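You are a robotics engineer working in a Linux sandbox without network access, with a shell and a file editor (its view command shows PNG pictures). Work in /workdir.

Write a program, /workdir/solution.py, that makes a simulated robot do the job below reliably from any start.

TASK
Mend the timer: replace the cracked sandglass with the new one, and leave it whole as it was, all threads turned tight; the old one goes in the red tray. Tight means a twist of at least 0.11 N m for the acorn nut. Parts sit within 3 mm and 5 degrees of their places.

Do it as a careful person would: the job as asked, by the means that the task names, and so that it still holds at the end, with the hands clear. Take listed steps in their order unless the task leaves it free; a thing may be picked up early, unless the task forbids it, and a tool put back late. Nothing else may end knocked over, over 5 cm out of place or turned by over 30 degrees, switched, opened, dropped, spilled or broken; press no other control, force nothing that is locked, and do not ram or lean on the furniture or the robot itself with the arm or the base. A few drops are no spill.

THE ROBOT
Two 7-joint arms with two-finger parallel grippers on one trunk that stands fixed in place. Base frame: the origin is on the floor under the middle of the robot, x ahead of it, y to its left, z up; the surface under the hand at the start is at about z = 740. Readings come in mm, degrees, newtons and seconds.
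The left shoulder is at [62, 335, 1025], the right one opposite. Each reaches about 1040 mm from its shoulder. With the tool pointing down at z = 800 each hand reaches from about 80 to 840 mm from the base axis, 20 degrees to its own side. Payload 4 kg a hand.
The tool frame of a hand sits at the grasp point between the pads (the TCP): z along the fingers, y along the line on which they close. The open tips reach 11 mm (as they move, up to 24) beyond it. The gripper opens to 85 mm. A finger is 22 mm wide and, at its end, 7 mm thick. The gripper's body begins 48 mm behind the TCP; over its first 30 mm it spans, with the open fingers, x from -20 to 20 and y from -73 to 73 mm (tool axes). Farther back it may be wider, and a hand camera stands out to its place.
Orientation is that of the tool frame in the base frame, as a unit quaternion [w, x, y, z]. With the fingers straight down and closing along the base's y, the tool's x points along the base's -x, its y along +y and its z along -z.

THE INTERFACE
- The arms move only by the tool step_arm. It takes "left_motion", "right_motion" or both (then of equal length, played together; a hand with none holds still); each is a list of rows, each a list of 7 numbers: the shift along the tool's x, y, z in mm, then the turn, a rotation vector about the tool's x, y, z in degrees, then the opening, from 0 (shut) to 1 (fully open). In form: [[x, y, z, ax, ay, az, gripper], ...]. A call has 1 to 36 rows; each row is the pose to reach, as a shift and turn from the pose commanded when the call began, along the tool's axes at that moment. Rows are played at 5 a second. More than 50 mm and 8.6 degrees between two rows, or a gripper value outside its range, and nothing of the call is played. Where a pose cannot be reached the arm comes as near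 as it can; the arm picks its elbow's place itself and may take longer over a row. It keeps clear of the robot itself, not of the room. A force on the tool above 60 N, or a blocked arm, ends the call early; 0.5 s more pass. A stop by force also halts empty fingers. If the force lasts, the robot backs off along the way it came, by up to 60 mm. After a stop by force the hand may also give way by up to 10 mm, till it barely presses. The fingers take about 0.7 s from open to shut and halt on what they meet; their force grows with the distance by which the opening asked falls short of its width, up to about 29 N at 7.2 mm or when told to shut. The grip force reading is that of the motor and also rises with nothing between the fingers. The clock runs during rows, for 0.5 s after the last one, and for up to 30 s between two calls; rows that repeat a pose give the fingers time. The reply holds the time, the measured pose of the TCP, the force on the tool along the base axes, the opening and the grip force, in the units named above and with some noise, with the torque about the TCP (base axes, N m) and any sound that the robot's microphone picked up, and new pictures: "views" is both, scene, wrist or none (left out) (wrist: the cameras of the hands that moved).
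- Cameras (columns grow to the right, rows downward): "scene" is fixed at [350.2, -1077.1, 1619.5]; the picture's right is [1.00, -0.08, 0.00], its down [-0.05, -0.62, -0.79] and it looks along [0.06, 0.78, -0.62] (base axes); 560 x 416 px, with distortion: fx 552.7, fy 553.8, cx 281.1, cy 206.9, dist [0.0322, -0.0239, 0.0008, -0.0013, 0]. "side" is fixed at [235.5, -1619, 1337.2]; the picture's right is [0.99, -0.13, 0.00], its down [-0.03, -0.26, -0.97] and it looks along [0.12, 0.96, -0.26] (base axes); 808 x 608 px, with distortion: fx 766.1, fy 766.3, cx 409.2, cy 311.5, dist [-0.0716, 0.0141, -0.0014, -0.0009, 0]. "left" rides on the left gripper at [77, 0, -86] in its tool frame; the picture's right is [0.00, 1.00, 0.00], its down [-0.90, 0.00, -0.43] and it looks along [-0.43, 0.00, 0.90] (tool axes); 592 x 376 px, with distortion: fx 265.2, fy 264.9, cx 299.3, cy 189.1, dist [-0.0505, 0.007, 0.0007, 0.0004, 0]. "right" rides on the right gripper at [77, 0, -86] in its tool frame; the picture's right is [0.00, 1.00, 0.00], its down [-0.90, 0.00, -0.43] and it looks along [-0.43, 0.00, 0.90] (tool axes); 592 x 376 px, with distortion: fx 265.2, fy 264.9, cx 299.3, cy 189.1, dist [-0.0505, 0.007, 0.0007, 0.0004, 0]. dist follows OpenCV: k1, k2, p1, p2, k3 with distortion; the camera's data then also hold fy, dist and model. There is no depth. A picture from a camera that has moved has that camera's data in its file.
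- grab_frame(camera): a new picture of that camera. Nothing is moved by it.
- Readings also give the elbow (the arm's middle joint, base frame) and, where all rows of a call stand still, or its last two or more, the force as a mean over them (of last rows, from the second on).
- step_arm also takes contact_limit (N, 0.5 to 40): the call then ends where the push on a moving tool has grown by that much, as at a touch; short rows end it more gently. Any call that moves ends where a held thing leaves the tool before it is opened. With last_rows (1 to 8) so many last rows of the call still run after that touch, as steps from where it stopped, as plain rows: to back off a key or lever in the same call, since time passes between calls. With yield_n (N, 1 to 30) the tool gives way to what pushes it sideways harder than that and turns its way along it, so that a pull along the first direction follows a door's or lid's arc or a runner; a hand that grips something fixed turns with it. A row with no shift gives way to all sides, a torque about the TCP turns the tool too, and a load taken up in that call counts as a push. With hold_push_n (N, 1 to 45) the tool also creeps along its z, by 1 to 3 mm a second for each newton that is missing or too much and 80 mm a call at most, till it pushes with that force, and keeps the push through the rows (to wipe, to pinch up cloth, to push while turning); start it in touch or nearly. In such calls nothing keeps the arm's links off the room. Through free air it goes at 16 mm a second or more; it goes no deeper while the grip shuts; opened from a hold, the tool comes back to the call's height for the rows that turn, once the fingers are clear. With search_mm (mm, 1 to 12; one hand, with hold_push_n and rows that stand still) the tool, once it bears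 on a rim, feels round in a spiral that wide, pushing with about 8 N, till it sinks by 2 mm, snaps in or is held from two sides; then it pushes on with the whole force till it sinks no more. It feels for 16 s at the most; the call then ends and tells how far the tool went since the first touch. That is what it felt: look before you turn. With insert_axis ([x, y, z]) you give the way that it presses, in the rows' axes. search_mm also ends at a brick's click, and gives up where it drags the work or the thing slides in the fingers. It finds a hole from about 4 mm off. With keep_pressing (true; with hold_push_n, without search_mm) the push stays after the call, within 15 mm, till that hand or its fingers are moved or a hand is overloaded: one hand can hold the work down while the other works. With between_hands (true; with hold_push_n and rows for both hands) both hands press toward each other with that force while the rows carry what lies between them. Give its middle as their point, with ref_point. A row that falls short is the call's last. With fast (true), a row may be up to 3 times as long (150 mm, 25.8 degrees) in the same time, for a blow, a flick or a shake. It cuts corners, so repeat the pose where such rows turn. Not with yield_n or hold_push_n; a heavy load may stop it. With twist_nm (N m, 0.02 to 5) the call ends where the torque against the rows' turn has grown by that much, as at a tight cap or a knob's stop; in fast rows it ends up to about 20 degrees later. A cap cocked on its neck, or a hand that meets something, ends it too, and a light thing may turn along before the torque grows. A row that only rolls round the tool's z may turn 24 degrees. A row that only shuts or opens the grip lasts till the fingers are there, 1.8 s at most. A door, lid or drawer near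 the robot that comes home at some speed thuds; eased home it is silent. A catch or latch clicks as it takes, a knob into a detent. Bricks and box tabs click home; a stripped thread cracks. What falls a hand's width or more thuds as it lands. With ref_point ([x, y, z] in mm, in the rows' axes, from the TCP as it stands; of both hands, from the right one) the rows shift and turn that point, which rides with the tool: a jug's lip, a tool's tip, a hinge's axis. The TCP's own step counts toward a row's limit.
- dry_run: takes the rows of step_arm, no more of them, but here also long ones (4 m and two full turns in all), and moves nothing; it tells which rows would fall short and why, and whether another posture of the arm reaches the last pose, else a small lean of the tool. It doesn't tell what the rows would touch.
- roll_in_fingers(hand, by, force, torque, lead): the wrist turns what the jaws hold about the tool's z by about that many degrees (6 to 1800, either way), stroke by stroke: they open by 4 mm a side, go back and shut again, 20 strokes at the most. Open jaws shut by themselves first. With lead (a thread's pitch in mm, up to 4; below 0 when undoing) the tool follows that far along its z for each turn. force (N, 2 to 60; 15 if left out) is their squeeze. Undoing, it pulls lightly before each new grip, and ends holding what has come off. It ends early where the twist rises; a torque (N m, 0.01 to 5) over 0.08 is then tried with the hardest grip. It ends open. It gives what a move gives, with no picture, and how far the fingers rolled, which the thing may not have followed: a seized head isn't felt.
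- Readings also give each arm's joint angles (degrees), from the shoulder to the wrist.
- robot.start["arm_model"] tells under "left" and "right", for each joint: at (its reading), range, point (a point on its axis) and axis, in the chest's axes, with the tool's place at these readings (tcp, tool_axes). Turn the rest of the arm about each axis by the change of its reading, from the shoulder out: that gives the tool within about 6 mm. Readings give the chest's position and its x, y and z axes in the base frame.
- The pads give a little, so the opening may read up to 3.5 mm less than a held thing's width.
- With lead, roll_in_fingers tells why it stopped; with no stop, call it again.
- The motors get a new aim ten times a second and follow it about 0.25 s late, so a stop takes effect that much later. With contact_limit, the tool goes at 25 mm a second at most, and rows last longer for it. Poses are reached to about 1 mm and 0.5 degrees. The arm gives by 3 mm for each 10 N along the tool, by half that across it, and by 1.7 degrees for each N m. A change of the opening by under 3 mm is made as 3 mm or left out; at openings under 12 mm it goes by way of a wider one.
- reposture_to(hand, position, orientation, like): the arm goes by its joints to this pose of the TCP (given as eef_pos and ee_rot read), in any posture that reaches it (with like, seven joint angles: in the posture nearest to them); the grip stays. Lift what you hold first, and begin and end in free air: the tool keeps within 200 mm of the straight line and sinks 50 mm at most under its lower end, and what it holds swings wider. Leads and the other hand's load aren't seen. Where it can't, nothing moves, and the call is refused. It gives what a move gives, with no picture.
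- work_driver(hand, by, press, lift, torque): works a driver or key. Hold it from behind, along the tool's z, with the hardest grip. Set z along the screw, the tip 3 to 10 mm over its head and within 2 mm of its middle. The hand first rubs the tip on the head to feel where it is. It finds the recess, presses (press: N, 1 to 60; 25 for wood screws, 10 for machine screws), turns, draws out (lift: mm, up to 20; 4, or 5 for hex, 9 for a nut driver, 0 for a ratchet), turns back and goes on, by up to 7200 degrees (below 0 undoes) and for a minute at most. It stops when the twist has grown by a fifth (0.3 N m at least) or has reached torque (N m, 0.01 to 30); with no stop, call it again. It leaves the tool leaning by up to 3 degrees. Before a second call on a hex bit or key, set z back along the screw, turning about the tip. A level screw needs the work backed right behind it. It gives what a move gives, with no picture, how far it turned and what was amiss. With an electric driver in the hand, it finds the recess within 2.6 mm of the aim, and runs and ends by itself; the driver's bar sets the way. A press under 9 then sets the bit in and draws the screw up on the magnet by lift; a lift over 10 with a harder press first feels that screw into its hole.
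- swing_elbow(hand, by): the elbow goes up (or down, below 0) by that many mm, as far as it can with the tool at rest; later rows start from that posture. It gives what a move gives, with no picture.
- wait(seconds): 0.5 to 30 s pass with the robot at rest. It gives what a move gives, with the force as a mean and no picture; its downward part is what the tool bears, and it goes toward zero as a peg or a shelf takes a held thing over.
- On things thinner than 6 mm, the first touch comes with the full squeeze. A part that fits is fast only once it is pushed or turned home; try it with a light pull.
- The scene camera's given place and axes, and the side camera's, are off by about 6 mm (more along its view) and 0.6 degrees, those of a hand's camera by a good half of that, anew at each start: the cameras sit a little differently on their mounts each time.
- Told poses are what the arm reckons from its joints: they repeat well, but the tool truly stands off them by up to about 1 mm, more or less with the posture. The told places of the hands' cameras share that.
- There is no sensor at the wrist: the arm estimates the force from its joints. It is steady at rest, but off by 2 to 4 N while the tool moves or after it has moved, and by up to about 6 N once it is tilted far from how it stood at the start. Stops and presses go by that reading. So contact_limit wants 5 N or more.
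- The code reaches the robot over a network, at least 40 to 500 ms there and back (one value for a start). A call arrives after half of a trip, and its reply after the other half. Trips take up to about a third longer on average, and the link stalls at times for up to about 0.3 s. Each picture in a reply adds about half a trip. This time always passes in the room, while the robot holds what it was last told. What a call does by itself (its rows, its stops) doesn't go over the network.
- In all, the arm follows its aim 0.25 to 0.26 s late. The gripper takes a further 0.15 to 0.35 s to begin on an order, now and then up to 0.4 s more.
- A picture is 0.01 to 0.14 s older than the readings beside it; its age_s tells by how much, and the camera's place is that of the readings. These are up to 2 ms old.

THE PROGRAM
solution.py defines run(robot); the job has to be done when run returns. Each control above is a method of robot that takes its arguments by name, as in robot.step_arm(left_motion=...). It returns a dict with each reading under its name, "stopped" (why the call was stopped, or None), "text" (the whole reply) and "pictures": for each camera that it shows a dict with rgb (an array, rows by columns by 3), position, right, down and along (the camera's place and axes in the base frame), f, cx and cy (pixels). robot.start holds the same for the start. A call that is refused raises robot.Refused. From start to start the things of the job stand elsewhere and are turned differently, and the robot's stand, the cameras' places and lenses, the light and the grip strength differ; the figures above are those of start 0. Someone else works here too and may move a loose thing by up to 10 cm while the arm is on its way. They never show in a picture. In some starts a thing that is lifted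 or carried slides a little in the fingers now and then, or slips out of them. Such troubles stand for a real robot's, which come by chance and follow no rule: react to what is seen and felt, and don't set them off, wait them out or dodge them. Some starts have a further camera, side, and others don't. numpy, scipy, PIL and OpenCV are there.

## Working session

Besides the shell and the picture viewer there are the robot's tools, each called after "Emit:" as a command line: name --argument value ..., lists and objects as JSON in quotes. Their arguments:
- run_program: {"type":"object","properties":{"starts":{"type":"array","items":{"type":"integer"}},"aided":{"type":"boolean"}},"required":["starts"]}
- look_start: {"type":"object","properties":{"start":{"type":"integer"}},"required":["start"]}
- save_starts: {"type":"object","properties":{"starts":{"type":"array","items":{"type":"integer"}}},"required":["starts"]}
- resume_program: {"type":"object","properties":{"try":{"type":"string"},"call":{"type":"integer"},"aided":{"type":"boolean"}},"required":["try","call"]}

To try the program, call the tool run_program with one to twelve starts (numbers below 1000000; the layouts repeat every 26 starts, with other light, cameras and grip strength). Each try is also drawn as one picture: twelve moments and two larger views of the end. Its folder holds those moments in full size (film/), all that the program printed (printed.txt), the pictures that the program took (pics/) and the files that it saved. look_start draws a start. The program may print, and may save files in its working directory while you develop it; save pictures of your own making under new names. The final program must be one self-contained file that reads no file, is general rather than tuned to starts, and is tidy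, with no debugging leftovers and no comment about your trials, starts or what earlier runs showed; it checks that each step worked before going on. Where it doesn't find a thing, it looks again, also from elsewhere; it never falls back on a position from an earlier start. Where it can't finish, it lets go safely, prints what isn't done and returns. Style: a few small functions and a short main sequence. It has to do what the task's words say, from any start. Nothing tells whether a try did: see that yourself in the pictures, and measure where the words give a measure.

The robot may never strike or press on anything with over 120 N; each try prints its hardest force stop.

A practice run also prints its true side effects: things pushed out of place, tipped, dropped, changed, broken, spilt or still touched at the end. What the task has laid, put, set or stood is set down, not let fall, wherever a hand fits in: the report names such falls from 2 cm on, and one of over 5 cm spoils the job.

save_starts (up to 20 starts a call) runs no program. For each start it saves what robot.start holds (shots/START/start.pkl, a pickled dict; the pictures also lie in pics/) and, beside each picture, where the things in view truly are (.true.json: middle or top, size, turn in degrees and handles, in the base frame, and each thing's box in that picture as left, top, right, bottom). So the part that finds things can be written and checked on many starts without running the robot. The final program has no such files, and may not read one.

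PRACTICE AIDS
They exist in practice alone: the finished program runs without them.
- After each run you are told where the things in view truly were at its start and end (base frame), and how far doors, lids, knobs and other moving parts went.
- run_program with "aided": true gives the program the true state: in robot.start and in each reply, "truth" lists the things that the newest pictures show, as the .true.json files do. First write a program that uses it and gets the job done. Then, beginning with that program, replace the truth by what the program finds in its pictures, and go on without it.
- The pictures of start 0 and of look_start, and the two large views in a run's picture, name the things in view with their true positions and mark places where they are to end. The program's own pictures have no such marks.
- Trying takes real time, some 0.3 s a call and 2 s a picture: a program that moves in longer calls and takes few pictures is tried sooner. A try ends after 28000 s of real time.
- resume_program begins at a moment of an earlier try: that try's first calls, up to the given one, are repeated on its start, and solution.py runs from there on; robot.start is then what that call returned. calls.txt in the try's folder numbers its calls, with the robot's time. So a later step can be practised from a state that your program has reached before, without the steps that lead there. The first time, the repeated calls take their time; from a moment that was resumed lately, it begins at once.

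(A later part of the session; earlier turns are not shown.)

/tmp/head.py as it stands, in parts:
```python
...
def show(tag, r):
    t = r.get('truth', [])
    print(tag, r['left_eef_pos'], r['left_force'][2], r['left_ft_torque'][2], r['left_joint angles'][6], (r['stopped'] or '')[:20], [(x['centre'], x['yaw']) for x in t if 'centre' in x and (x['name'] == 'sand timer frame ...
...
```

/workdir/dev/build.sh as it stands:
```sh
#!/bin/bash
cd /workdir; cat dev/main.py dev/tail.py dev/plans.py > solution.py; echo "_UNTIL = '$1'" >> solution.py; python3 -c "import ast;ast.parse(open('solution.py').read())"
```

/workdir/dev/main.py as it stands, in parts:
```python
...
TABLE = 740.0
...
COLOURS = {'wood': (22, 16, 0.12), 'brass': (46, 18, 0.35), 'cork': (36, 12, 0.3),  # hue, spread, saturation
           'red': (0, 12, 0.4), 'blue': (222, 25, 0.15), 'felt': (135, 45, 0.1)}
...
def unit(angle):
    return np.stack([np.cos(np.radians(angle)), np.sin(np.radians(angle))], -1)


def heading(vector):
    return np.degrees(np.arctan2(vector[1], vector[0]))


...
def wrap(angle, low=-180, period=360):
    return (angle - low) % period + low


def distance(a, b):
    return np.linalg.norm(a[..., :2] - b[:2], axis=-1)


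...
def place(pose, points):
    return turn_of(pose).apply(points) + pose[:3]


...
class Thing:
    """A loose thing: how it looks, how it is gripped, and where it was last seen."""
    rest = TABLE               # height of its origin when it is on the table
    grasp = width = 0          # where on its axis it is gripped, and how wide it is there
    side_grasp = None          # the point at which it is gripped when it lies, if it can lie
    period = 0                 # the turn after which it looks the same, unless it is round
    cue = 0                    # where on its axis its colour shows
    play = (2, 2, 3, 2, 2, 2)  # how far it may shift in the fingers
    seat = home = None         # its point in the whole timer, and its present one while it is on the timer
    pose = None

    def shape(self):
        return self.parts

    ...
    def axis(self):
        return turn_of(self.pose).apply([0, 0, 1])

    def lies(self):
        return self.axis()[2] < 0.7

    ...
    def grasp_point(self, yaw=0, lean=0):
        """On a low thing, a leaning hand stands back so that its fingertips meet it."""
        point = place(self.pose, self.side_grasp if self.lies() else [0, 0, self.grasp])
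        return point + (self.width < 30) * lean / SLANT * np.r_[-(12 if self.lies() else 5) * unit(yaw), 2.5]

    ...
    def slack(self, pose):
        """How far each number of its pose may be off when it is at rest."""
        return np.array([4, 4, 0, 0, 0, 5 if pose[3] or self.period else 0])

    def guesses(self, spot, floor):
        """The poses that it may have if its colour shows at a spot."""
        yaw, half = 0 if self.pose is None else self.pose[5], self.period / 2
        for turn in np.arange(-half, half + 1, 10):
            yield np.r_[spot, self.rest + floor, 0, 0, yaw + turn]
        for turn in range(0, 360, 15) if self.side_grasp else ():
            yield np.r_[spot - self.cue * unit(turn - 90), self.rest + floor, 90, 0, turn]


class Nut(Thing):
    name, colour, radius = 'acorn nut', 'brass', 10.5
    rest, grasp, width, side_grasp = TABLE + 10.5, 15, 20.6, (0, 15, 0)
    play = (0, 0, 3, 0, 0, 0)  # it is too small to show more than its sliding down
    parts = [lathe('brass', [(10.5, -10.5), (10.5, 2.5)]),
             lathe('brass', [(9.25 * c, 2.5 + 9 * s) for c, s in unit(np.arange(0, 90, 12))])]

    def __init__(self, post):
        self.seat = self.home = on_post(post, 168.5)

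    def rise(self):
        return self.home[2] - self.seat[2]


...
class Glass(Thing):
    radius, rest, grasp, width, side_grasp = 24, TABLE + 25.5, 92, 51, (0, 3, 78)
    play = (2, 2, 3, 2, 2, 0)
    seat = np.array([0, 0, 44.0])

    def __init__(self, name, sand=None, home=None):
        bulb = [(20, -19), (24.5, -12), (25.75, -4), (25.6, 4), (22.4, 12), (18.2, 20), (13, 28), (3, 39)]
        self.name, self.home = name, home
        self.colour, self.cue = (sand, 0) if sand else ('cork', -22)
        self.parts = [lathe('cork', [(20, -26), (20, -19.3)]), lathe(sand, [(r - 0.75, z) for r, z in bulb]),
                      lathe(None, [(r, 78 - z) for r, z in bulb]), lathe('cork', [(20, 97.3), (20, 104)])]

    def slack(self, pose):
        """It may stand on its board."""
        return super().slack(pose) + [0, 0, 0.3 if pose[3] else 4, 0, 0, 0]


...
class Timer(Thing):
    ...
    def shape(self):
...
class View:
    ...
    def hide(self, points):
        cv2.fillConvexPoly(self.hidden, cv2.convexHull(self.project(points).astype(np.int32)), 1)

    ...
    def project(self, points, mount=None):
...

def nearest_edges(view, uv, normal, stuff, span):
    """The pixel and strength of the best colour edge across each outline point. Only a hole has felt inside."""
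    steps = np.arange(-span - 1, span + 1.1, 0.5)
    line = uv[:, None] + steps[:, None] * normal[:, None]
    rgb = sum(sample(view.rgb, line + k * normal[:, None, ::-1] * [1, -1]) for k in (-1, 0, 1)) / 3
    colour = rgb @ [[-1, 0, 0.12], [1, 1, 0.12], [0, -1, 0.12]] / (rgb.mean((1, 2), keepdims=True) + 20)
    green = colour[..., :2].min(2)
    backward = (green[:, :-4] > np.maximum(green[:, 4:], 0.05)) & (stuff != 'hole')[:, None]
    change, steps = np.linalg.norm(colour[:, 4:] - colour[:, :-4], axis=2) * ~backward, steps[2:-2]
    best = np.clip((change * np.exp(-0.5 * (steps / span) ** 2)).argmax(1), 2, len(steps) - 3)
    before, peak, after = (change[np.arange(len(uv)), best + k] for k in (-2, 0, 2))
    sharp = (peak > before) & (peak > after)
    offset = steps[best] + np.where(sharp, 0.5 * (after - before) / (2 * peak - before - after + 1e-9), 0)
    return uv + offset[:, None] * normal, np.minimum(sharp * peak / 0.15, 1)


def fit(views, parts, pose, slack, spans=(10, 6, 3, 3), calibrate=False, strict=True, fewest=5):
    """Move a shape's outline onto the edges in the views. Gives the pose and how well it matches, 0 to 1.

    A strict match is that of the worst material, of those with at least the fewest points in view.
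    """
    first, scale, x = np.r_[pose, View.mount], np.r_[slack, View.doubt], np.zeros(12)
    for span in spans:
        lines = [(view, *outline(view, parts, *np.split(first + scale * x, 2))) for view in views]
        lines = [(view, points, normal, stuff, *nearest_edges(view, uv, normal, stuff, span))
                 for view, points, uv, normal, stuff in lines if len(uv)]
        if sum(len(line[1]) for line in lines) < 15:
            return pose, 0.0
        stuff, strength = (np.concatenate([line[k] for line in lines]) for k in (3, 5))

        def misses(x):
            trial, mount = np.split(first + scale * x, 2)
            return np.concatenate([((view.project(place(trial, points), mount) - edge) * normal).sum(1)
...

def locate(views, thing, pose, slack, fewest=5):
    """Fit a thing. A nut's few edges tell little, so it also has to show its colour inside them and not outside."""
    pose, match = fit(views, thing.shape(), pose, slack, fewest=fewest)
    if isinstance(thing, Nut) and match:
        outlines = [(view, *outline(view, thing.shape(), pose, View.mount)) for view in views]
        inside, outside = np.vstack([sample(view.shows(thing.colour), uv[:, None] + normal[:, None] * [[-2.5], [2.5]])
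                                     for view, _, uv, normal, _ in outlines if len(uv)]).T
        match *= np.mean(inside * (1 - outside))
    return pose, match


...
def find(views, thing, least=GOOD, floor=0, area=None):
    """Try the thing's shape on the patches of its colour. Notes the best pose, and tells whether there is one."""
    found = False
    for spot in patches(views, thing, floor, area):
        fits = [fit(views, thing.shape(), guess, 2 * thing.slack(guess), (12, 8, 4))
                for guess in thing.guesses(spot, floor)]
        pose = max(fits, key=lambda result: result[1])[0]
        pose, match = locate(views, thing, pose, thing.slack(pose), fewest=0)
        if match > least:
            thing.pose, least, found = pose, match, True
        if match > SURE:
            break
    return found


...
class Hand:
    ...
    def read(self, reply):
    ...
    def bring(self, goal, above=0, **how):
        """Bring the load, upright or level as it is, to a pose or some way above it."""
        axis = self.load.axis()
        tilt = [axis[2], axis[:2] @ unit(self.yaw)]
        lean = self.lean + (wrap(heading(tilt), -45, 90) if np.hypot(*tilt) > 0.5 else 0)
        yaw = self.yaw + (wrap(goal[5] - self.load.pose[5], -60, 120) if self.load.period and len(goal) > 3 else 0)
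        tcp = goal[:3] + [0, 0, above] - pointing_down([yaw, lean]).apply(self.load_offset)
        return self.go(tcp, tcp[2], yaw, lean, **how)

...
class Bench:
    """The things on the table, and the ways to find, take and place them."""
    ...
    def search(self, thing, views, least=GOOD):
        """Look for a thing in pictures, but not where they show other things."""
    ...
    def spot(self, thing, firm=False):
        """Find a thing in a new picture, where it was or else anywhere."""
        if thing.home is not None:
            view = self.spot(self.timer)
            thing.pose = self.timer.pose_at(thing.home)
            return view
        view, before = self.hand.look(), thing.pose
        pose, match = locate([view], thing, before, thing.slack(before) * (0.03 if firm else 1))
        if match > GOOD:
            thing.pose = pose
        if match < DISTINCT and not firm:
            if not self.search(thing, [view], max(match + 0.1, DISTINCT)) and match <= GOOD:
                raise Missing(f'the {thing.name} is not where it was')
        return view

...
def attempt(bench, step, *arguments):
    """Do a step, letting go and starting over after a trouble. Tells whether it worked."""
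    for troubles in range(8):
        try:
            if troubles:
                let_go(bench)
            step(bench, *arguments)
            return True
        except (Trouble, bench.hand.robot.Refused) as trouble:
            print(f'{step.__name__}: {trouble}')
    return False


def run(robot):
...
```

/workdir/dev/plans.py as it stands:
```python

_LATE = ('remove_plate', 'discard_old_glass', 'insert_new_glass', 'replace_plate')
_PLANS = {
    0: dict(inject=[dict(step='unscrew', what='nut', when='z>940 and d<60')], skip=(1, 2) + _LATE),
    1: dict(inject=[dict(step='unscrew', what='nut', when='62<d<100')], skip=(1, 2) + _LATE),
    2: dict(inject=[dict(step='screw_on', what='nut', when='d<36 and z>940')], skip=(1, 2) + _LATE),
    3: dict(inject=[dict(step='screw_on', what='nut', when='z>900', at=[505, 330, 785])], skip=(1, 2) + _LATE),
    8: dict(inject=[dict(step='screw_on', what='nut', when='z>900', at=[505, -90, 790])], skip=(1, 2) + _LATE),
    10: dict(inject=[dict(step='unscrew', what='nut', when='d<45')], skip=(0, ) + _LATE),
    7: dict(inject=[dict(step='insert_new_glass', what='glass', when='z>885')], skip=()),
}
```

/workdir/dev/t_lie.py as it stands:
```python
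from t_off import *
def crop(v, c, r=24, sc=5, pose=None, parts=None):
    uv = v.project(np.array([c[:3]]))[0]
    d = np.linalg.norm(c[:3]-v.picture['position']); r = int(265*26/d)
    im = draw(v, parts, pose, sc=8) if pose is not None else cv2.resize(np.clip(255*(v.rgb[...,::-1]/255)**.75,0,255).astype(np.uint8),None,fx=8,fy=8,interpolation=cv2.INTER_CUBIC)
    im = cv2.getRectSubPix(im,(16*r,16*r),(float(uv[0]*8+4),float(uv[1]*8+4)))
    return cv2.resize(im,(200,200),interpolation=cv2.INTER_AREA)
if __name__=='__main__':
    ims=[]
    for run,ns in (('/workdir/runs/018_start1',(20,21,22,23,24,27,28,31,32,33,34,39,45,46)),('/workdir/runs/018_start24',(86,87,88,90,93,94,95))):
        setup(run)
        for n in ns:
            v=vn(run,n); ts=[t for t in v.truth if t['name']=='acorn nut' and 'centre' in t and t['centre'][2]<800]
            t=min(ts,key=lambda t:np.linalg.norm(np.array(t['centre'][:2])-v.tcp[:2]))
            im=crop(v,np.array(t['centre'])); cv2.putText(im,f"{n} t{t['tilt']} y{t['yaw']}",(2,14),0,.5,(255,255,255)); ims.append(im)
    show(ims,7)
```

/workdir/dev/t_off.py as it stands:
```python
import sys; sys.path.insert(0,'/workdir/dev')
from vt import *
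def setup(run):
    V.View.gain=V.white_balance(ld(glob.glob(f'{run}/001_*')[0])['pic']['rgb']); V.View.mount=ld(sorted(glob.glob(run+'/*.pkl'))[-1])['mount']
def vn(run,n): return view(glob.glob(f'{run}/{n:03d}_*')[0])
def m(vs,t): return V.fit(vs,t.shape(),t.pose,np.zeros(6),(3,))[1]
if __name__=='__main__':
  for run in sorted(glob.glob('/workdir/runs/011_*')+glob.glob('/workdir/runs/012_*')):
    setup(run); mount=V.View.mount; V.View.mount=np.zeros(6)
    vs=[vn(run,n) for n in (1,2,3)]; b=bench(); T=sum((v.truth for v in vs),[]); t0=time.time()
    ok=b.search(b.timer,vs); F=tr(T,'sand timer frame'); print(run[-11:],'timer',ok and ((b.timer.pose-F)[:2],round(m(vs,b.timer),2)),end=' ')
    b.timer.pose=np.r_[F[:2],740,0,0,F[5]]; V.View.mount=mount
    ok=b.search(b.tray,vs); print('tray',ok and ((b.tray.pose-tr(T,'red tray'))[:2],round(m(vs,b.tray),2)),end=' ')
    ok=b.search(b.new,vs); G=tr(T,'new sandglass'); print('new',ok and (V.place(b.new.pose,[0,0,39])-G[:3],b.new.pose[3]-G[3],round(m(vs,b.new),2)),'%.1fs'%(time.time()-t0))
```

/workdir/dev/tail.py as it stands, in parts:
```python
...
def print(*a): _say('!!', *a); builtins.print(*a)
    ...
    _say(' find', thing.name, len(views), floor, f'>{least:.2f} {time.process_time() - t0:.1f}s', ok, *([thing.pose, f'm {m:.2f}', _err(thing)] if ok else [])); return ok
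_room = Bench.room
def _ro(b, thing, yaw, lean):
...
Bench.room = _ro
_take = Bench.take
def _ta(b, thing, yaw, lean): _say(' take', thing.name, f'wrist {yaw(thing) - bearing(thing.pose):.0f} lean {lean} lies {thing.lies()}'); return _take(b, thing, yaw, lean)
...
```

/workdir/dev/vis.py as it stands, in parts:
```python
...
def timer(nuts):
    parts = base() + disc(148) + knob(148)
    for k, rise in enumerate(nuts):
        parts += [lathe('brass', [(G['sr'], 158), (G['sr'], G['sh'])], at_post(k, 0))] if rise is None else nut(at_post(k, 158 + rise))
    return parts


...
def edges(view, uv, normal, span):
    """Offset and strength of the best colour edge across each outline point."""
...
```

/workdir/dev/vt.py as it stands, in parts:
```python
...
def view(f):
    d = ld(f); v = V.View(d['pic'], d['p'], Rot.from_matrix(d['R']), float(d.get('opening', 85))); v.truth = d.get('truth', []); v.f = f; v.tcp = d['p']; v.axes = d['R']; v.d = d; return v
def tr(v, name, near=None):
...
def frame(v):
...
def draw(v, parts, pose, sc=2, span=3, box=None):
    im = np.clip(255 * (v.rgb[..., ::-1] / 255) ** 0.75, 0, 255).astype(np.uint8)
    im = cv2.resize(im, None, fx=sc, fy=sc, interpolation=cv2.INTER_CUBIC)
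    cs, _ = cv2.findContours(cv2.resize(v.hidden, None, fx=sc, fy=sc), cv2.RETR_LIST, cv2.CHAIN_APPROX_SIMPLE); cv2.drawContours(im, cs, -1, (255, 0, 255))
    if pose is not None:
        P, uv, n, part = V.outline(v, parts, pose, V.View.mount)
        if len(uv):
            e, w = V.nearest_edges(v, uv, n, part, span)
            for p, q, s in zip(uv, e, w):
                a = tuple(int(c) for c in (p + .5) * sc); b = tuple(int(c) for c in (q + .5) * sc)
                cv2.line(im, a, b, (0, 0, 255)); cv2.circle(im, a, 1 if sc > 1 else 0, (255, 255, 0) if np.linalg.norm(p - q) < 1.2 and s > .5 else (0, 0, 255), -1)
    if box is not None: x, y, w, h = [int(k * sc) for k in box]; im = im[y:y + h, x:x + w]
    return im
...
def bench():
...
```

```bash
cd /workdir/dev; cp main.py main_v5.py; python3 - <<'E'
import re
s=open('main.py').read()
def rep(a,b):
    global s
    assert s.count(a)==1,(s.count(a),a); s=s.replace(a,b)
rep('''def nearest_edges(view, uv, normal, stuff, span):
    """The pixel and strength of the best colour edge across each outline point. Only a hole has felt inside."""''',
'''def nearest_edges(view, uv, normal, stuff, span, gloss):
    """The pixel and strength of the best colour edge across each outline point. Only a hole has felt inside."""''')
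rep('''    colour = rgb @ [[-1, 0, 0.12], [1, 1, 0.12], [0, -1, 0.12]] / (rgb.mean((1, 2), keepdims=True) + 20)
''','''    light = gloss * rgb.mean(2, keepdims=True) + (1 - gloss) * rgb.mean((1, 2), keepdims=True)
    colour = rgb @ [[-1, 0, 0.12], [1, 1, 0.12], [0, -1, 0.12]] / (light + 20)
''')
rep('''calibrate=False, strict=True, fewest=5):''','''calibrate=False, strict=True, fewest=5, gloss=0):''')
rep('''    A strict match is that of the worst material, of those with at least the fewest points in view.
''','''    A strict match is that of the worst material, of those with at least the fewest points in view.
    The higher the gloss, from 0 to 1, the less do highlights count as edges.
''')
rep('''*nearest_edges(view, uv, normal, stuff, span))''','''*nearest_edges(view, uv, normal, stuff, span, gloss))''')
rep('''def locate(views, thing, pose, slack, fewest=5):
    """Fit a thing. A nut's few edges tell little, so it also has to show its colour inside them and not outside."""
    pose, match = fit(views, thing.shape(), pose, slack, fewest=fewest)
    if isinstance(thing, Nut) and match:
''','''def locate(views, thing, pose, slack, **how):
    """Fit a thing. A nut's few edges tell little, so it also has to show its colour inside them and not outside."""
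    is_nut = isinstance(thing, Nut)
    pose, match = fit(views, thing.shape(), pose, slack, gloss=0.75 * is_nut, **how)
    if is_nut and match:
''')
rep('''        fits = [fit(views, thing.shape(), guess, 2 * thing.slack(guess), (12, 8, 4))
''','''        fits = [locate(views, thing, guess, 2 * thing.slack(guess), spans=(12, 8, 4))
''')
open('main.py','w').write(s)
E
sed -i 's/V.nearest_edges(v, uv, n, part, span)/V.nearest_edges(v, uv, n, part, span, 0)/' vt.py
cat > t_lie8.py <<'E'
from t_off import *
from multiprocessing import Pool
import os
MODE=os.environ.get('MODE','')
if 'roll' in MODE:
    V.Nut.slack=lambda s,p: np.array([4,4,0,8*bool(p[3]),0,5*bool(p[3])])
    _g=V.Thing.guesses
    def g(s,spot,floor):
        for p in _g(s,spot,floor):
            if p[3]: p[3]=100
            yield p
    V.Nut.guesses=g
if 'wide' in MODE: V.COLOURS['brass']=(52,26,.3)
def world(v):
    b=bench()
    for t,h in zip((b.plate,b.old,b.new,*b.nuts),v.d['homes']): t.home=h
    b.timer.pose=frame(v)
    for th,nm,dz in ((b.plate,'timer top plate',16.5),(b.new,'new sandglass',39),(b.old,'cracked sandglass',39)):
        T=tr(v,nm)
        if T is not None and T[3]<10: th.pose=np.r_[T[:2],T[2]-dz,0,0,T[5]]
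    return b
def job(run):
    setup(run); out=[]; k=0
    for i,f in enumerate(sorted(glob.glob(run+'/*.pkl'))):
        if 'screw' not in f: continue
        v=view(f)
        if v.d['load'] or 'homes' not in v.d: continue
        loose=[t for t in v.truth if t['name']=='acorn nut' and 'centre' in t and t['centre'][2]<770]
        mine=[t for t in loose if np.linalg.norm(np.array(t['centre'][:2])-v.tcp[:2])<25 and v.tcp[2]>800]
        for false in (0,1):
            if not false and not mine: continue
            if false and not (mine or (v.tcp[2]>950 and i%2)): continue
            v=view(f); b=world(v); nut=V.Nut(0); nut.home=None
            for t in loose:
                if false or t is not mine[0] and t!=mine[0]: v.hide(V.Nut.parts[0][1]*1.3+t['centre'])
            ok=b.search(nut,[v],0.05); mm=V.locate([v],nut,nut.pose,np.zeros(6))[1] if ok else 0
            if false: out.append(('false',run[-11:],f.split('/')[-1][:3],mm,nut.pose))
            else: out.append((('up' if mine[0]['tilt']<10 else 'lie')+('far' if v.tcp[2]>900 else 'near'),run[-11:],f.split('/')[-1][:3],mm,nut.pose,mine[0]))
    return out
if __name__=='__main__':
    runs=sorted(sum((glob.glob(f'/workdir/runs/{b}_*') for b in ('014','015','018')),[]))
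    R=sum(Pool(2).map(job,runs,1),[])
    for k in ('upfar','upnear','liefar','lienear'):
        S=[r for r in R if r[0]==k]; print(k,len(S),np.quantile([r[3] for r in S],[0,.05,.25,.5]))
        for r in S:
            if r[4] is None or abs(r[4][3]-r[5]['tilt'])>(35 if 'roll' not in MODE else 20) or V.distance(r[4],np.array(r[5]['centre']))>4: print('   ',r[1:3],'%.2f'%r[3],r[4],r[5]['centre'],r[5]['tilt'],r[5]['yaw'])
    S=sorted([r for r in R if r[0]=='false'],key=lambda r:-r[3]); print('false',len(S))
    for r in S[:8]: print('   ',r[1:3],'%.2f'%r[3],r[4])
E
time OMP_NUM_THREADS=1 python3 t_lie8.py
```

```text
upfar 90 [0.49 0.59 0.7  0.78]
    ('015_start24', '068') 0.77 [512.23   7.85 750.5   90.     0.   195.68] [512.0, 7.0, 751.0] 0 -139.0
    ('015_start24', '128') 0.66 [485.02  51.45 750.5   90.     0.    58.93] [484.0, 52.0, 751.0] 0 -135.0
    ('/015_start8', '072') 0.58 [621.5  340.62 750.5   90.     0.    47.16] [621.0, 343.0, 751.0] 0 -97.0
    ('/015_start8', '090') 0.59 [620.84 398.49 750.5   90.     0.    47.92] [621.0, 400.0, 751.0] 0 -80.0
    ('018_start10', '039') 0.66 [604.94 235.45 750.5   90.     0.    49.28] [606.0, 236.0, 751.0] 0 145.0
    ('018_start10', '054') 0.63 [576.78 311.94 750.5   90.     0.    71.54] [577.0, 312.0, 751.0] 0 -46.0
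    ('018_start24', '068') 0.80 [509.76   7.   750.5   90.     0.    62.36] [508.0, 8.0, 751.0] 0 -140.0
    ('018_start24', '130') 0.51 [587.39 491.58 750.5   90.     0.    59.27] [588.0, 492.0, 751.0] 0 135.0
    ('/018_start3', '023') 0.72 [507.74 325.84 750.5    0.     0.     0.  ] [505.0, 329.0, 759.0] 0 165.0
upnear 84 [0.33 0.54 0.69 0.8 ]
    ('/018_start3', '024') 0.59 [506.93 324.7  750.5    0.     0.     0.  ] [505.0, 329.0, 759.0] 0 165.0
liefar 31 [0.53 0.66 0.87 0.91]
    ('018_start24', '087') 0.53 [603.58 246.45 750.5   90.     0.   245.5 ] [608.0, 246.0, 750.0] 120 -59.0
    ('018_start24', '089') 0.54 [603.52 246.37 750.5   90.     0.   254.33] [608.0, 246.0, 750.0] 120 -59.0
lienear 22 [0.49 0.55 0.73 0.79]
    ('/018_start1', '032') 0.77 [592.67 450.39 750.5    0.     0.     0.  ] [591.0, 457.0, 751.0] 90 13.0
    ('018_start24', '094') 0.49 [588.65 489.   750.5    0.     0.     0.  ] [588.0, 493.0, 750.0] 118 43.0
    ('018_start24', '127') 0.79 [590.48 485.86 750.5   90.     0.    16.56] [589.0, 493.0, 750.0] 90 17.0
    ('018_start73', '086') 0.70 [538.28 440.85 750.5    0.     0.     0.  ] [536.0, 448.0, 750.0] 90 -166.0
    ('018_start73', '109') 0.68 [538.14 440.93 750.5    0.     0.     0.  ] [536.0, 448.0, 750.0] 90 -166.0
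    ('/018_start8', '042') 0.79 [606.16 501.66 750.5    0.     0.     0.  ] [603.0, 509.0, 750.0] 90 -163.0
false 362
    ('/018_start1', '042') 0.87 [592.43 456.84 750.5   90.     0.   181.62]
    ('/018_start8', '042') 0.82 [605.29 508.42 750.5   90.     0.   188.62]
    ('/018_start1', '032') 0.68 [589.86 456.65 750.5   90.     0.   207.22]
    ('/018_start8', '032') 0.66 [530.9    8.41 750.5   90.     0.   175.54]
    ('018_start73', '109') 0.65 [536.92 447.94 750.5   90.     0.   190.33]
    ('018_start24', '127') 0.65 [590.46 485.59 750.5   90.     0.    12.06]
    ('/018_start1', '036') 0.64 [590.12 456.74 750.5   90.     0.   207.41]
    ('018_start73', '086') 0.64 [538.48 440.06 750.5   90.     0.     9.3 ]
real	4m22.258s
user	8m30.386s
sys	0m1.706s
```

```bash
cd /workdir/dev; python3 - <<'E'
s=open('main.py').read()
a="        match *= np.mean(inside * (1 - outside))\n"
assert a in s
s=s.replace(a,"        match *= min(np.mean(inside * (1 - outside)) / 0.7, 1)\n")
open('main.py','w').write(s)
s=open('t_lie8.py').read()
s=s.replace("v.hide(V.Nut.parts[0][1]*1.3+t['centre'])","v.hide(V.Nut.parts[0][1]*[1.5,1.5,0]+[0,0,13]*np.sign(V.Nut.parts[0][1]+[0,0,1])*[0,0,1]+t['centre'])")
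s=s.replace("v.tcp[2]>950 and i%2","v.tcp[2]>950 and i%4==1").replace("if false and not (mine or","if false and not ((mine and i%3==0) or")
open('t_lie8.py','w').write(s)
E
time OMP_NUM_THREADS=1 MODE=roll python3 t_lie8.py
```

```text
upfar 90 [0.56 0.74 0.85 0.88]
    ('015_start24', '068') 0.74 [512.42   7.35 750.5  105.46   0.   289.48] [512.0, 7.0, 751.0] 0 -139.0
    ('015_start24', '113') 0.74 [441.2  266.97 750.5  105.34   0.   209.43] [442.0, 267.0, 751.0] 0 -113.0
    ('018_start24', '145') 0.74 [475.64 187.89 750.5   95.09   0.   269.18] [476.0, 187.0, 751.0] 0 -121.0
    ('/018_start3', '023') 0.87 [507.71 325.83 750.5    0.     0.     0.  ] [505.0, 329.0, 759.0] 0 165.0
upnear 84 [0.47 0.73 0.85 0.89]
    ('/018_start3', '024') 0.76 [507.38 323.66 750.5  111.32   0.    19.26] [505.0, 329.0, 759.0] 0 165.0
liefar 31 [0.88 0.88 0.9  0.91]
    ('/015_start1', '020') 0.93 [515.22  -2.78 750.5   94.07   0.   276.93] [514.0, -4.0, 750.0] 120 27.0
    ('/015_start1', '022') 0.94 [514.87  -3.07 750.5   79.01   0.   290.37] [514.0, -4.0, 750.0] 120 27.0
    ('/015_start1', '023') 0.90 [515.    -2.62 750.5   78.67   0.   290.44] [514.0, -4.0, 750.0] 120 27.0
    ('/015_start1', '024') 0.93 [514.87  -2.99 750.5   79.28   0.   289.29] [514.0, -4.0, 750.0] 120 27.0
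    ('/015_start1', '025') 0.90 [514.99  -2.79 750.5   77.23   0.   290.23] [514.0, -4.0, 750.0] 120 27.0
    ('/018_start1', '023') 0.91 [514.46  11.09 750.5  101.15   0.   154.05] [510.0, 8.0, 751.0] 90 77.0
lienear 22 [0.65 0.74 0.83 0.86]
    ('/018_start1', '032') 0.74 [592.27 450.75 750.5  102.78   0.    17.27] [591.0, 457.0, 751.0] 90 13.0
    ('/018_start1', '036') 0.86 [592.62 450.42 750.5  101.36   0.    16.31] [591.0, 457.0, 751.0] 90 13.0
    ('018_start24', '127') 0.89 [590.17 486.75 750.5  102.06   0.    16.68] [589.0, 493.0, 750.0] 90 17.0
    ('018_start73', '109') 0.85 [538.1  440.91 750.5    0.     0.     0.  ] [536.0, 448.0, 750.0] 90 -166.0
    ('/018_start8', '042') 0.83 [606.16 501.66 750.5    0.     0.     0.  ] [603.0, 509.0, 750.0] 90 -163.0
false 151
    ('/015_start8', '106') 0.89 [566.39 366.75 750.5   68.5    0.   294.48]
    ('015_start10', '034') 0.73 [496.3  150.76 750.5  101.88   0.   246.08]
    ('014_start52', '067') 0.73 [540.97 238.41 750.5   83.26   0.   278.76]
    ('015_start10', '042') 0.70 [517.25 163.78 750.5   95.06   0.   177.2 ]
    ('015_start10', '046') 0.60 [517.37 164.01 750.5   97.23   0.   176.98]
    ('/018_start8', '046') 0.59 [567.08 375.64 750.5  134.64   0.   198.83]
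    ('014_start44', '030') 0.57 [320.34 406.8  750.5   91.35   0.   270.52]
    ('/015_start8', '091') 0.55 [528.4  330.83 750.5   88.58   0.   112.6 ]
real	2m12.872s
user	4m12.296s
sys	0m2.018s
```

```bash
cd /workdir/dev; cat > t_lie9.py <<'E'
from t_lie import *
ims=[]
for run,n,p in (('015_start8',106,[566.39,366.75,750.5,68.5,0,294.48]),('015_start10',34,[496.3,150.76,750.5,101.88,0,246.08]),('014_start52',67,[540.97,238.41,750.5,83.26,0,278.76]),('015_start10',42,[517.25,163.78,750.5,95.06,0,177.2]),('018_start8',46,[567.08,375.64,750.5,134.64,0,198.83]),('014_start44',30,[320.34,406.8,750.5,91.35,0,270.52])):
    run='/workdir/runs/'+run; setup(run); v=vn(run,n); p=np.array(p)
    uv=v.project(p[None,:3])[0]; im=draw(v,V.Nut.parts,p,sc=3); ims.append(cv2.getRectSubPix(im,(400,400),(float(uv[0]*3),float(uv[1]*3))))
show(ims,3)
E
OMP_NUM_THREADS=1 python3 t_lie9.py
```

```text
(no output)
```

View /tmp/m.png

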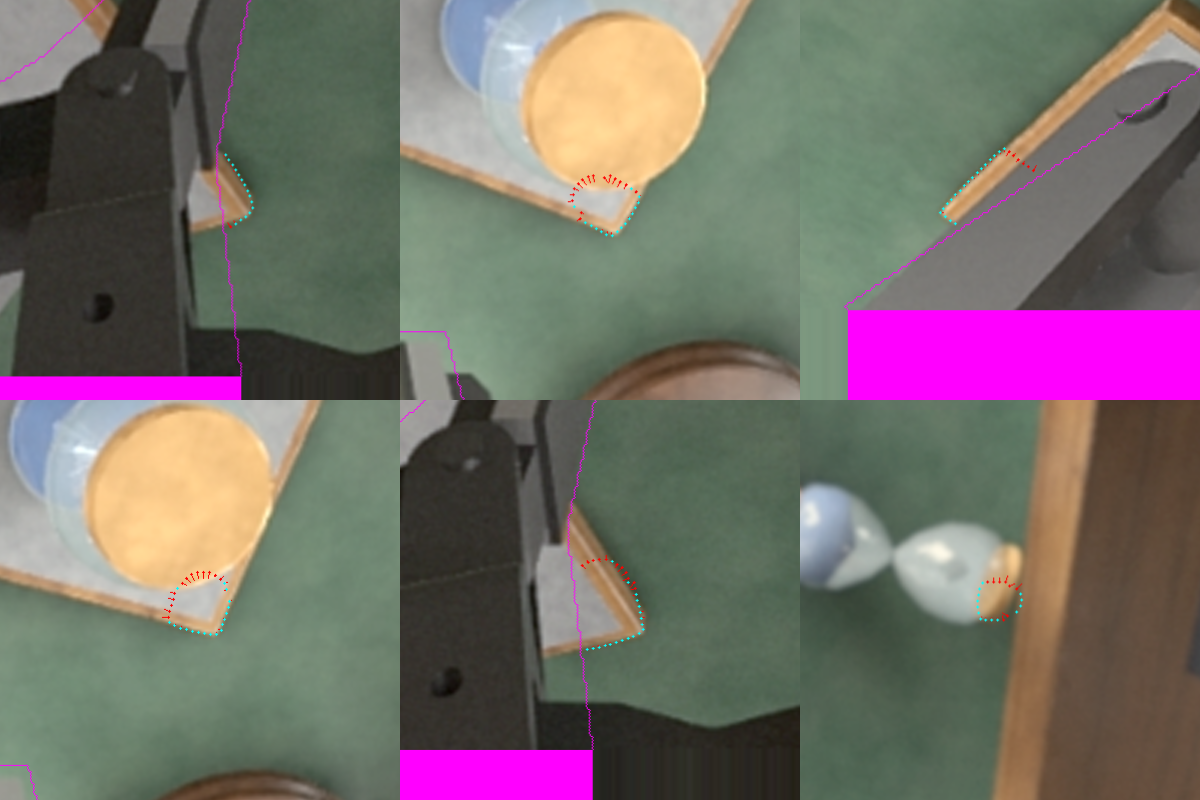

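```bash
cd /workdir/dev; cp main_v5.py main.py; python3 - <<'E'
s=open('main.py').read()
def rep(a,b):
    global s
    assert s.count(a)==1,(s.count(a),a); s=s.replace(a,b)
rep('''def nearest_edges(view, uv, normal, stuff, span):''','''def nearest_edges(view, uv, normal, stuff, span, gloss):''')
rep('''    colour = rgb @ [[-1, 0, 0.12], [1, 1, 0.12], [0, -1, 0.12]] / (rgb.mean((1, 2), keepdims=True) + 20)
''','''    light = gloss * rgb.mean(2, keepdims=True) + (1 - gloss) * rgb.mean((1, 2), keepdims=True)
    colour = rgb @ [[-1, 0, 0.12], [1, 1, 0.12], [0, -1, 0.12]] / (light + 20)
''')
rep('''calibrate=False, strict=True, fewest=5):''','''calibrate=False, strict=True, fewest=5, gloss=0):''')
rep('''    A strict match is that of the worst material, of those with at least the fewest points in view.
''','''    A strict match is that of the worst material, of those with at least the fewest points in view.
    The higher the gloss, from 0 to 1, the less a highlight counts as an edge.
''')
rep('''*nearest_edges(view, uv, normal, stuff, span))''','''*nearest_edges(view, uv, normal, stuff, span, gloss))''')
rep('''def locate(views, thing, pose, slack, fewest=5):''','''def locate(views, thing, pose, slack, **how):''')
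rep('''fit(views, thing.shape(), pose, slack, fewest=fewest)''','''fit(views, thing.shape(), pose, slack, gloss=thing.gloss, **how)''')
rep('''2 * thing.slack(guess), (12, 8, 4))''','''2 * thing.slack(guess), (12, 8, 4), gloss=thing.gloss)''')
rep('''    side_grasp = None          # the point at which it is gripped when it lies, if it can lie
''','''    tilts = side_grasp = ()    # the angles at which it can lie, and how far along and above its axis it is then gripped
    gloss = 0
''')
rep('''        point = place(self.pose, self.side_grasp if self.lies() else [0, 0, self.grasp])
''','''        along, above = self.side_grasp if self.lies() else (0, self.grasp)
        point = self.pose[:3] + along * self.axis() + [0, 0, above]
''')
rep('''        for turn in range(0, 360, 15) if self.side_grasp else ():
            yield np.r_[spot - self.cue * unit(turn - 90), self.rest + floor, 90, 0, turn]
''','''        for tilt in self.tilts:
            for turn in range(0, 360, 15):
                yield np.r_[spot - self.cue * unit(turn - 90), self.rest + floor, tilt, 0, turn]
''')
rep('''    name, colour, radius = 'acorn nut', 'brass', 10.5
    rest, grasp, width, side_grasp = TABLE + 10.5, 15, 20.6, (0, 15, 0)
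''','''    name, colour, gloss, radius = 'acorn nut', 'brass', 0.75, 10.5
    rest, grasp, width = TABLE + 10.5, 15, 20.6
    tilts, side_grasp = (90, 119), (0, 15)
''')
rep('''    radius, rest, grasp, width, side_grasp = 24, TABLE + 25.5, 92, 51, (0, 3, 78)
''','''    radius, rest, grasp, width = 24, TABLE + 25.5, 92, 51
    tilts, side_grasp = (90,), (78, 3)
''')
rep('''        lean = self.lean + (wrap(heading(tilt), -45, 90) if np.hypot(*tilt) > 0.5 else 0)
''','''        lean = max(self.lean + (wrap(heading(tilt), -45, 90) if np.hypot(*tilt) > 0.5 else 0), -65)
''')
rep('''thing.slack(before) * (0.03 if firm else 1))''','''thing.slack(before) * (0.03 if firm else 1),
                             strict=not thing.lies())''')
rep("for troubles in range(8):","for troubles in range(10):")
open('main.py','w').write(s)
E
awk 'length>120' main.py
sed -i 's/(35 if .roll. not in MODE else 20)/20/' t_lie8.py
cat > t_lie10.py <<'E'
from t_off import *
import re
for run in sorted(sum((glob.glob(f'/workdir/runs/{b}_*') for b in ('014','015','018')),[])):
    setup(run); b=bench(); last=None; out=[]
    for line in open(run+'/log.txt'):
        g=re.match(r'\d+  #(\d+) (spot|MISSING) new sandglass (\[(.*?)\])?.*tilt (\d+)',line)
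        if not g or int(g[5])<45: continue
        if g[4]: x,y,z,yaw=map(float,g[4].split()); last=np.array([x,y,z,90,0,yaw])
        if last is None: continue
        v=vn(run,int(g[1])); p,mm=V.locate([v],b.new,last,b.new.slack(last),strict=False); T=tr(v,'new sandglass')
        off=[V.locate([v],b.new,last+np.r_[d*V.unit(a),0,0,0,0],b.new.slack(last),strict=False) for d in (30,60,90) for a in range(0,360,45)]
        off=max([m_ for p_,m_ in off if V.distance(p_,p)>8]+[0])
        out.append(f"{g[1]}{'f' if v.tcp[2]>950 else 'n'} {mm:.2f}/{off:.2f} e{np.hypot(*(V.place(p,[0,0,39])-T[:3])[:2]):.1f}")
    if out: print(run[-11:],' | '.join(out[:8]))
E
OMP_NUM_THREADS=1 python3 t_lie10.py; time OMP_NUM_THREADS=1 python3 t_lie8.py
```

```text
014_start30 9f 0.65/0.20 e1.8 | 13f 0.65/0.27 e3.1 | 14f 0.63/0.20 e1.8 | 18f 0.69/0.32 e2.9 | 19f 0.65/0.20 e1.7 | 23f 0.58/0.25 e3.7 | 24f 0.65/0.19 e1.9 | 28f 0.71/0.26 e2.4
014_start44 9f 0.73/0.24 e1.5 | 10n 0.40/0.30 e3.5
014_start57 9f 0.73/0.22 e0.8 | 13f 0.62/0.37 e0.5 | 14f 0.75/0.21 e0.8 | 18f 0.63/0.37 e0.9 | 19f 0.75/0.22 e1.1 | 23f 0.60/0.30 e0.9 | 24f 0.77/0.22 e0.9 | 28f 0.59/0.39 e0.5
014_start58 9f 0.70/0.22 e0.9 | 13f 0.00/0.19 e0.7 | 14f 0.70/0.22 e0.8 | 15n 0.32/0.28 e5.2 | 62f 0.62/0.39 e1.2 | 63f 0.69/0.21 e0.9 | 64n 0.45/0.25 e3.8 | 65f 0.63/0.27 e1.5
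014_start68 9f 0.93/0.35 e0.6 | 10n 0.84/0.26 e1.1
014_start73 9f 0.82/0.23 e0.6 | 10n 0.62/0.27 e0.9 | 57f 0.63/0.23 e1.0 | 58f 0.81/0.24 e0.9 | 59n 0.37/0.31 e2.6 | 60f 0.65/0.23 e0.6 | 61f 0.80/0.23 e0.8 | 62n 0.47/0.32 e0.9
015_start30 9f 0.69/0.20 e1.5 | 13f 0.44/0.32 e4.7 | 14f 0.65/0.19 e1.6 | 18f 0.72/0.30 e3.9 | 19f 0.68/0.21 e1.5 | 20n 0.53/0.22 e1.3 | 23f 0.79/0.14 e0.9 | 24n 0.93/0.23 e1.2
015_start44 9f 0.74/0.22 e1.5 | 10n 0.51/0.12 e1.0 | 13f 0.77/0.15 e1.4 | 14n 0.89/0.21 e1.2
015_start57 9f 0.77/0.22 e0.9 | 10n 0.51/0.21 e0.0 | 13f 0.77/0.15 e0.9 | 14n 0.88/0.21 e0.2
015_start58 9f 0.69/0.22 e1.0 | 13f 0.00/0.18 e0.9 | 14f 0.71/0.21 e1.1 | 18f 0.59/0.41 e2.8 | 19f 0.71/0.24 e1.0 | 23f 0.00/0.12 e1.0 | 24f 0.69/0.22 e0.9 | 28f 0.72/0.36 e3.8
018_start30 9f 0.66/0.19 e1.9 | 10n 0.39/0.19 e2.6 | 11f 0.65/0.19 e1.8 | 12n 0.42/0.18 e2.4 | 13f 0.65/0.18 e2.1 | 14n 0.45/0.18 e2.3 | 15f 0.65/0.17 e1.6 | 16n 0.40/0.18 e2.3
018_start57 9f 0.77/0.21 e0.8 | 10n 0.58/0.18 e0.3 | 13f 0.77/0.16 e0.5 | 14n 0.90/0.19 e1.2
018_start58 9f 0.68/0.25 e0.5 | 10n 0.62/0.20 e1.2 | 13f 0.82/0.14 e0.6 | 14n 0.93/0.22 e1.5
018_start73 9f 0.81/0.24 e0.4 | 10n 0.66/0.18 e0.3 | 13f 0.82/0.17 e0.6 | 14n 0.08/0.36 e58.5 | 15f 0.77/0.22 e0.2 | 16f 0.81/0.18 e0.3 | 17n 0.94/0.27 e1.6
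upfar 90 [0.49 0.59 0.7  0.78]
    ('015_start24', '068') 0.77 [512.2    7.99 750.5   90.     0.   194.91] [512.0, 7.0, 751.0] 0 -139.0
    ('018_start24', '145') 0.59 [479.73 186.91 750.5  119.     0.    62.65] [476.0, 187.0, 751.0] 0 -121.0
    ('/018_start3', '023') 0.72 [507.74 325.84 750.5    0.     0.     0.  ] [505.0, 329.0, 759.0] 0 165.0
upnear 84 [0.33 0.51 0.69 0.8 ]
    ('015_start57', '075') 0.48 [590.37  59.64 750.5  119.     0.   262.76] [592.0, 60.0, 751.0] 0 -135.0
    ('/018_start3', '024') 0.62 [507.24 323.85 750.5  119.     0.    16.3 ] [505.0, 329.0, 759.0] 0 165.0
liefar 31 [0.73 0.79 0.88 0.91]
    ('/015_start1', '020') 0.93 [514.97  -2.85 750.5   90.     0.   277.42] [514.0, -4.0, 750.0] 120 27.0
    ('/015_start1', '022') 0.93 [515.43  -2.99 750.5   90.     0.   284.54] [514.0, -4.0, 750.0] 120 27.0
    ('/015_start1', '023') 0.93 [515.52  -2.5  750.5   90.     0.   283.52] [514.0, -4.0, 750.0] 120 27.0
    ('/015_start1', '024') 0.93 [515.44  -2.8  750.5   90.     0.   283.22] [514.0, -4.0, 750.0] 120 27.0
    ('/015_start1', '025') 0.93 [515.81  -2.64 750.5   90.     0.   284.09] [514.0, -4.0, 750.0] 120 27.0
    ('/015_start1', '026') 0.94 [515.58  -3.01 750.5   90.     0.   284.56] [514.0, -4.0, 750.0] 120 27.0
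    ('/018_start1', '033') 0.94 [592.59 450.97 750.5  119.     0.     5.85] [591.0, 457.0, 751.0] 90 13.0
    ('/018_start1', '035') 0.92 [592.54 451.21 750.5  119.     0.     5.26] [591.0, 457.0, 751.0] 90 13.0
    ('018_start24', '093') 0.85 [587.23 493.28 750.5   90.     0.   202.4 ] [588.0, 493.0, 750.0] 118 43.0
    ('/018_start8', '041') 0.91 [604.34 507.15 750.5  119.     0.   201.93] [603.0, 509.0, 750.0] 90 -163.0
lienear 22 [0.67 0.68 0.79 0.83]
    ('/018_start1', '032') 0.77 [592.67 450.39 750.5    0.     0.     0.  ] [591.0, 457.0, 751.0] 90 13.0
    ('018_start73', '086') 0.67 [538.31 440.87 750.5    0.     0.     0.  ] [536.0, 448.0, 750.0] 90 -166.0
    ('018_start73', '109') 0.68 [538.14 440.93 750.5    0.     0.     0.  ] [536.0, 448.0, 750.0] 90 -166.0
    ('/018_start8', '042') 0.79 [606.16 501.66 750.5    0.     0.     0.  ] [603.0, 509.0, 750.0] 90 -163.0
false 151
    ('014_start52', '067') 0.57 [540.41 237.12 750.5   90.     0.   275.62]
    ('015_start10', '034') 0.53 [498.59 149.86 750.5  119.     0.   253.42]
    ('014_start65', '085') 0.51 [490.88 277.3  750.5   90.     0.   188.3 ]
    ('014_start44', '042') 0.44 [322.48 406.77 750.5   90.     0.    16.51]
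    ('015_start10', '038') 0.44 [495.48 150.31 750.5   90.     0.   253.51]
    ('014_start44', '030') 0.42 [320.49 406.92 750.5   90.     0.   270.05]
    ('015_start10', '042') 0.42 [514.13 163.   750.5   90.     0.   248.56]
    ('015_start10', '046') 0.40 [519.49 165.78 750.5  119.     0.   139.32]
real	3m18.470s
user	6m13.169s
sys	0m1.818s
```

```bash
cd /workdir; python3 - <<'E'
s=open('dev/tail.py').read()
a=s.index('_room = Bench.room'); b=s.index('_take = Bench.take')
s=s[:a]+s[b:]
open('dev/tail.py','w').write(s)
E
cp dev/main.py dev/main_v6.py; bash dev/build.sh; tail -c 300 solution.py; df -h /workdir | tail -1; du -sh runs
```

```text
 dict(inject=[dict(step='screw_on', what='nut', when='z>900', at=[505, -90, 790])], skip=(1, 2) + _LATE),
    10: dict(inject=[dict(step='unscrew', what='nut', when='d<45')], skip=(0, ) + _LATE),
    7: dict(inject=[dict(step='insert_new_glass', what='glass', when='z>885')], skip=()),
}
_UNTIL = ''
/dev/vda        252G  6.7G   75G   9% /
5.2G	runs
```

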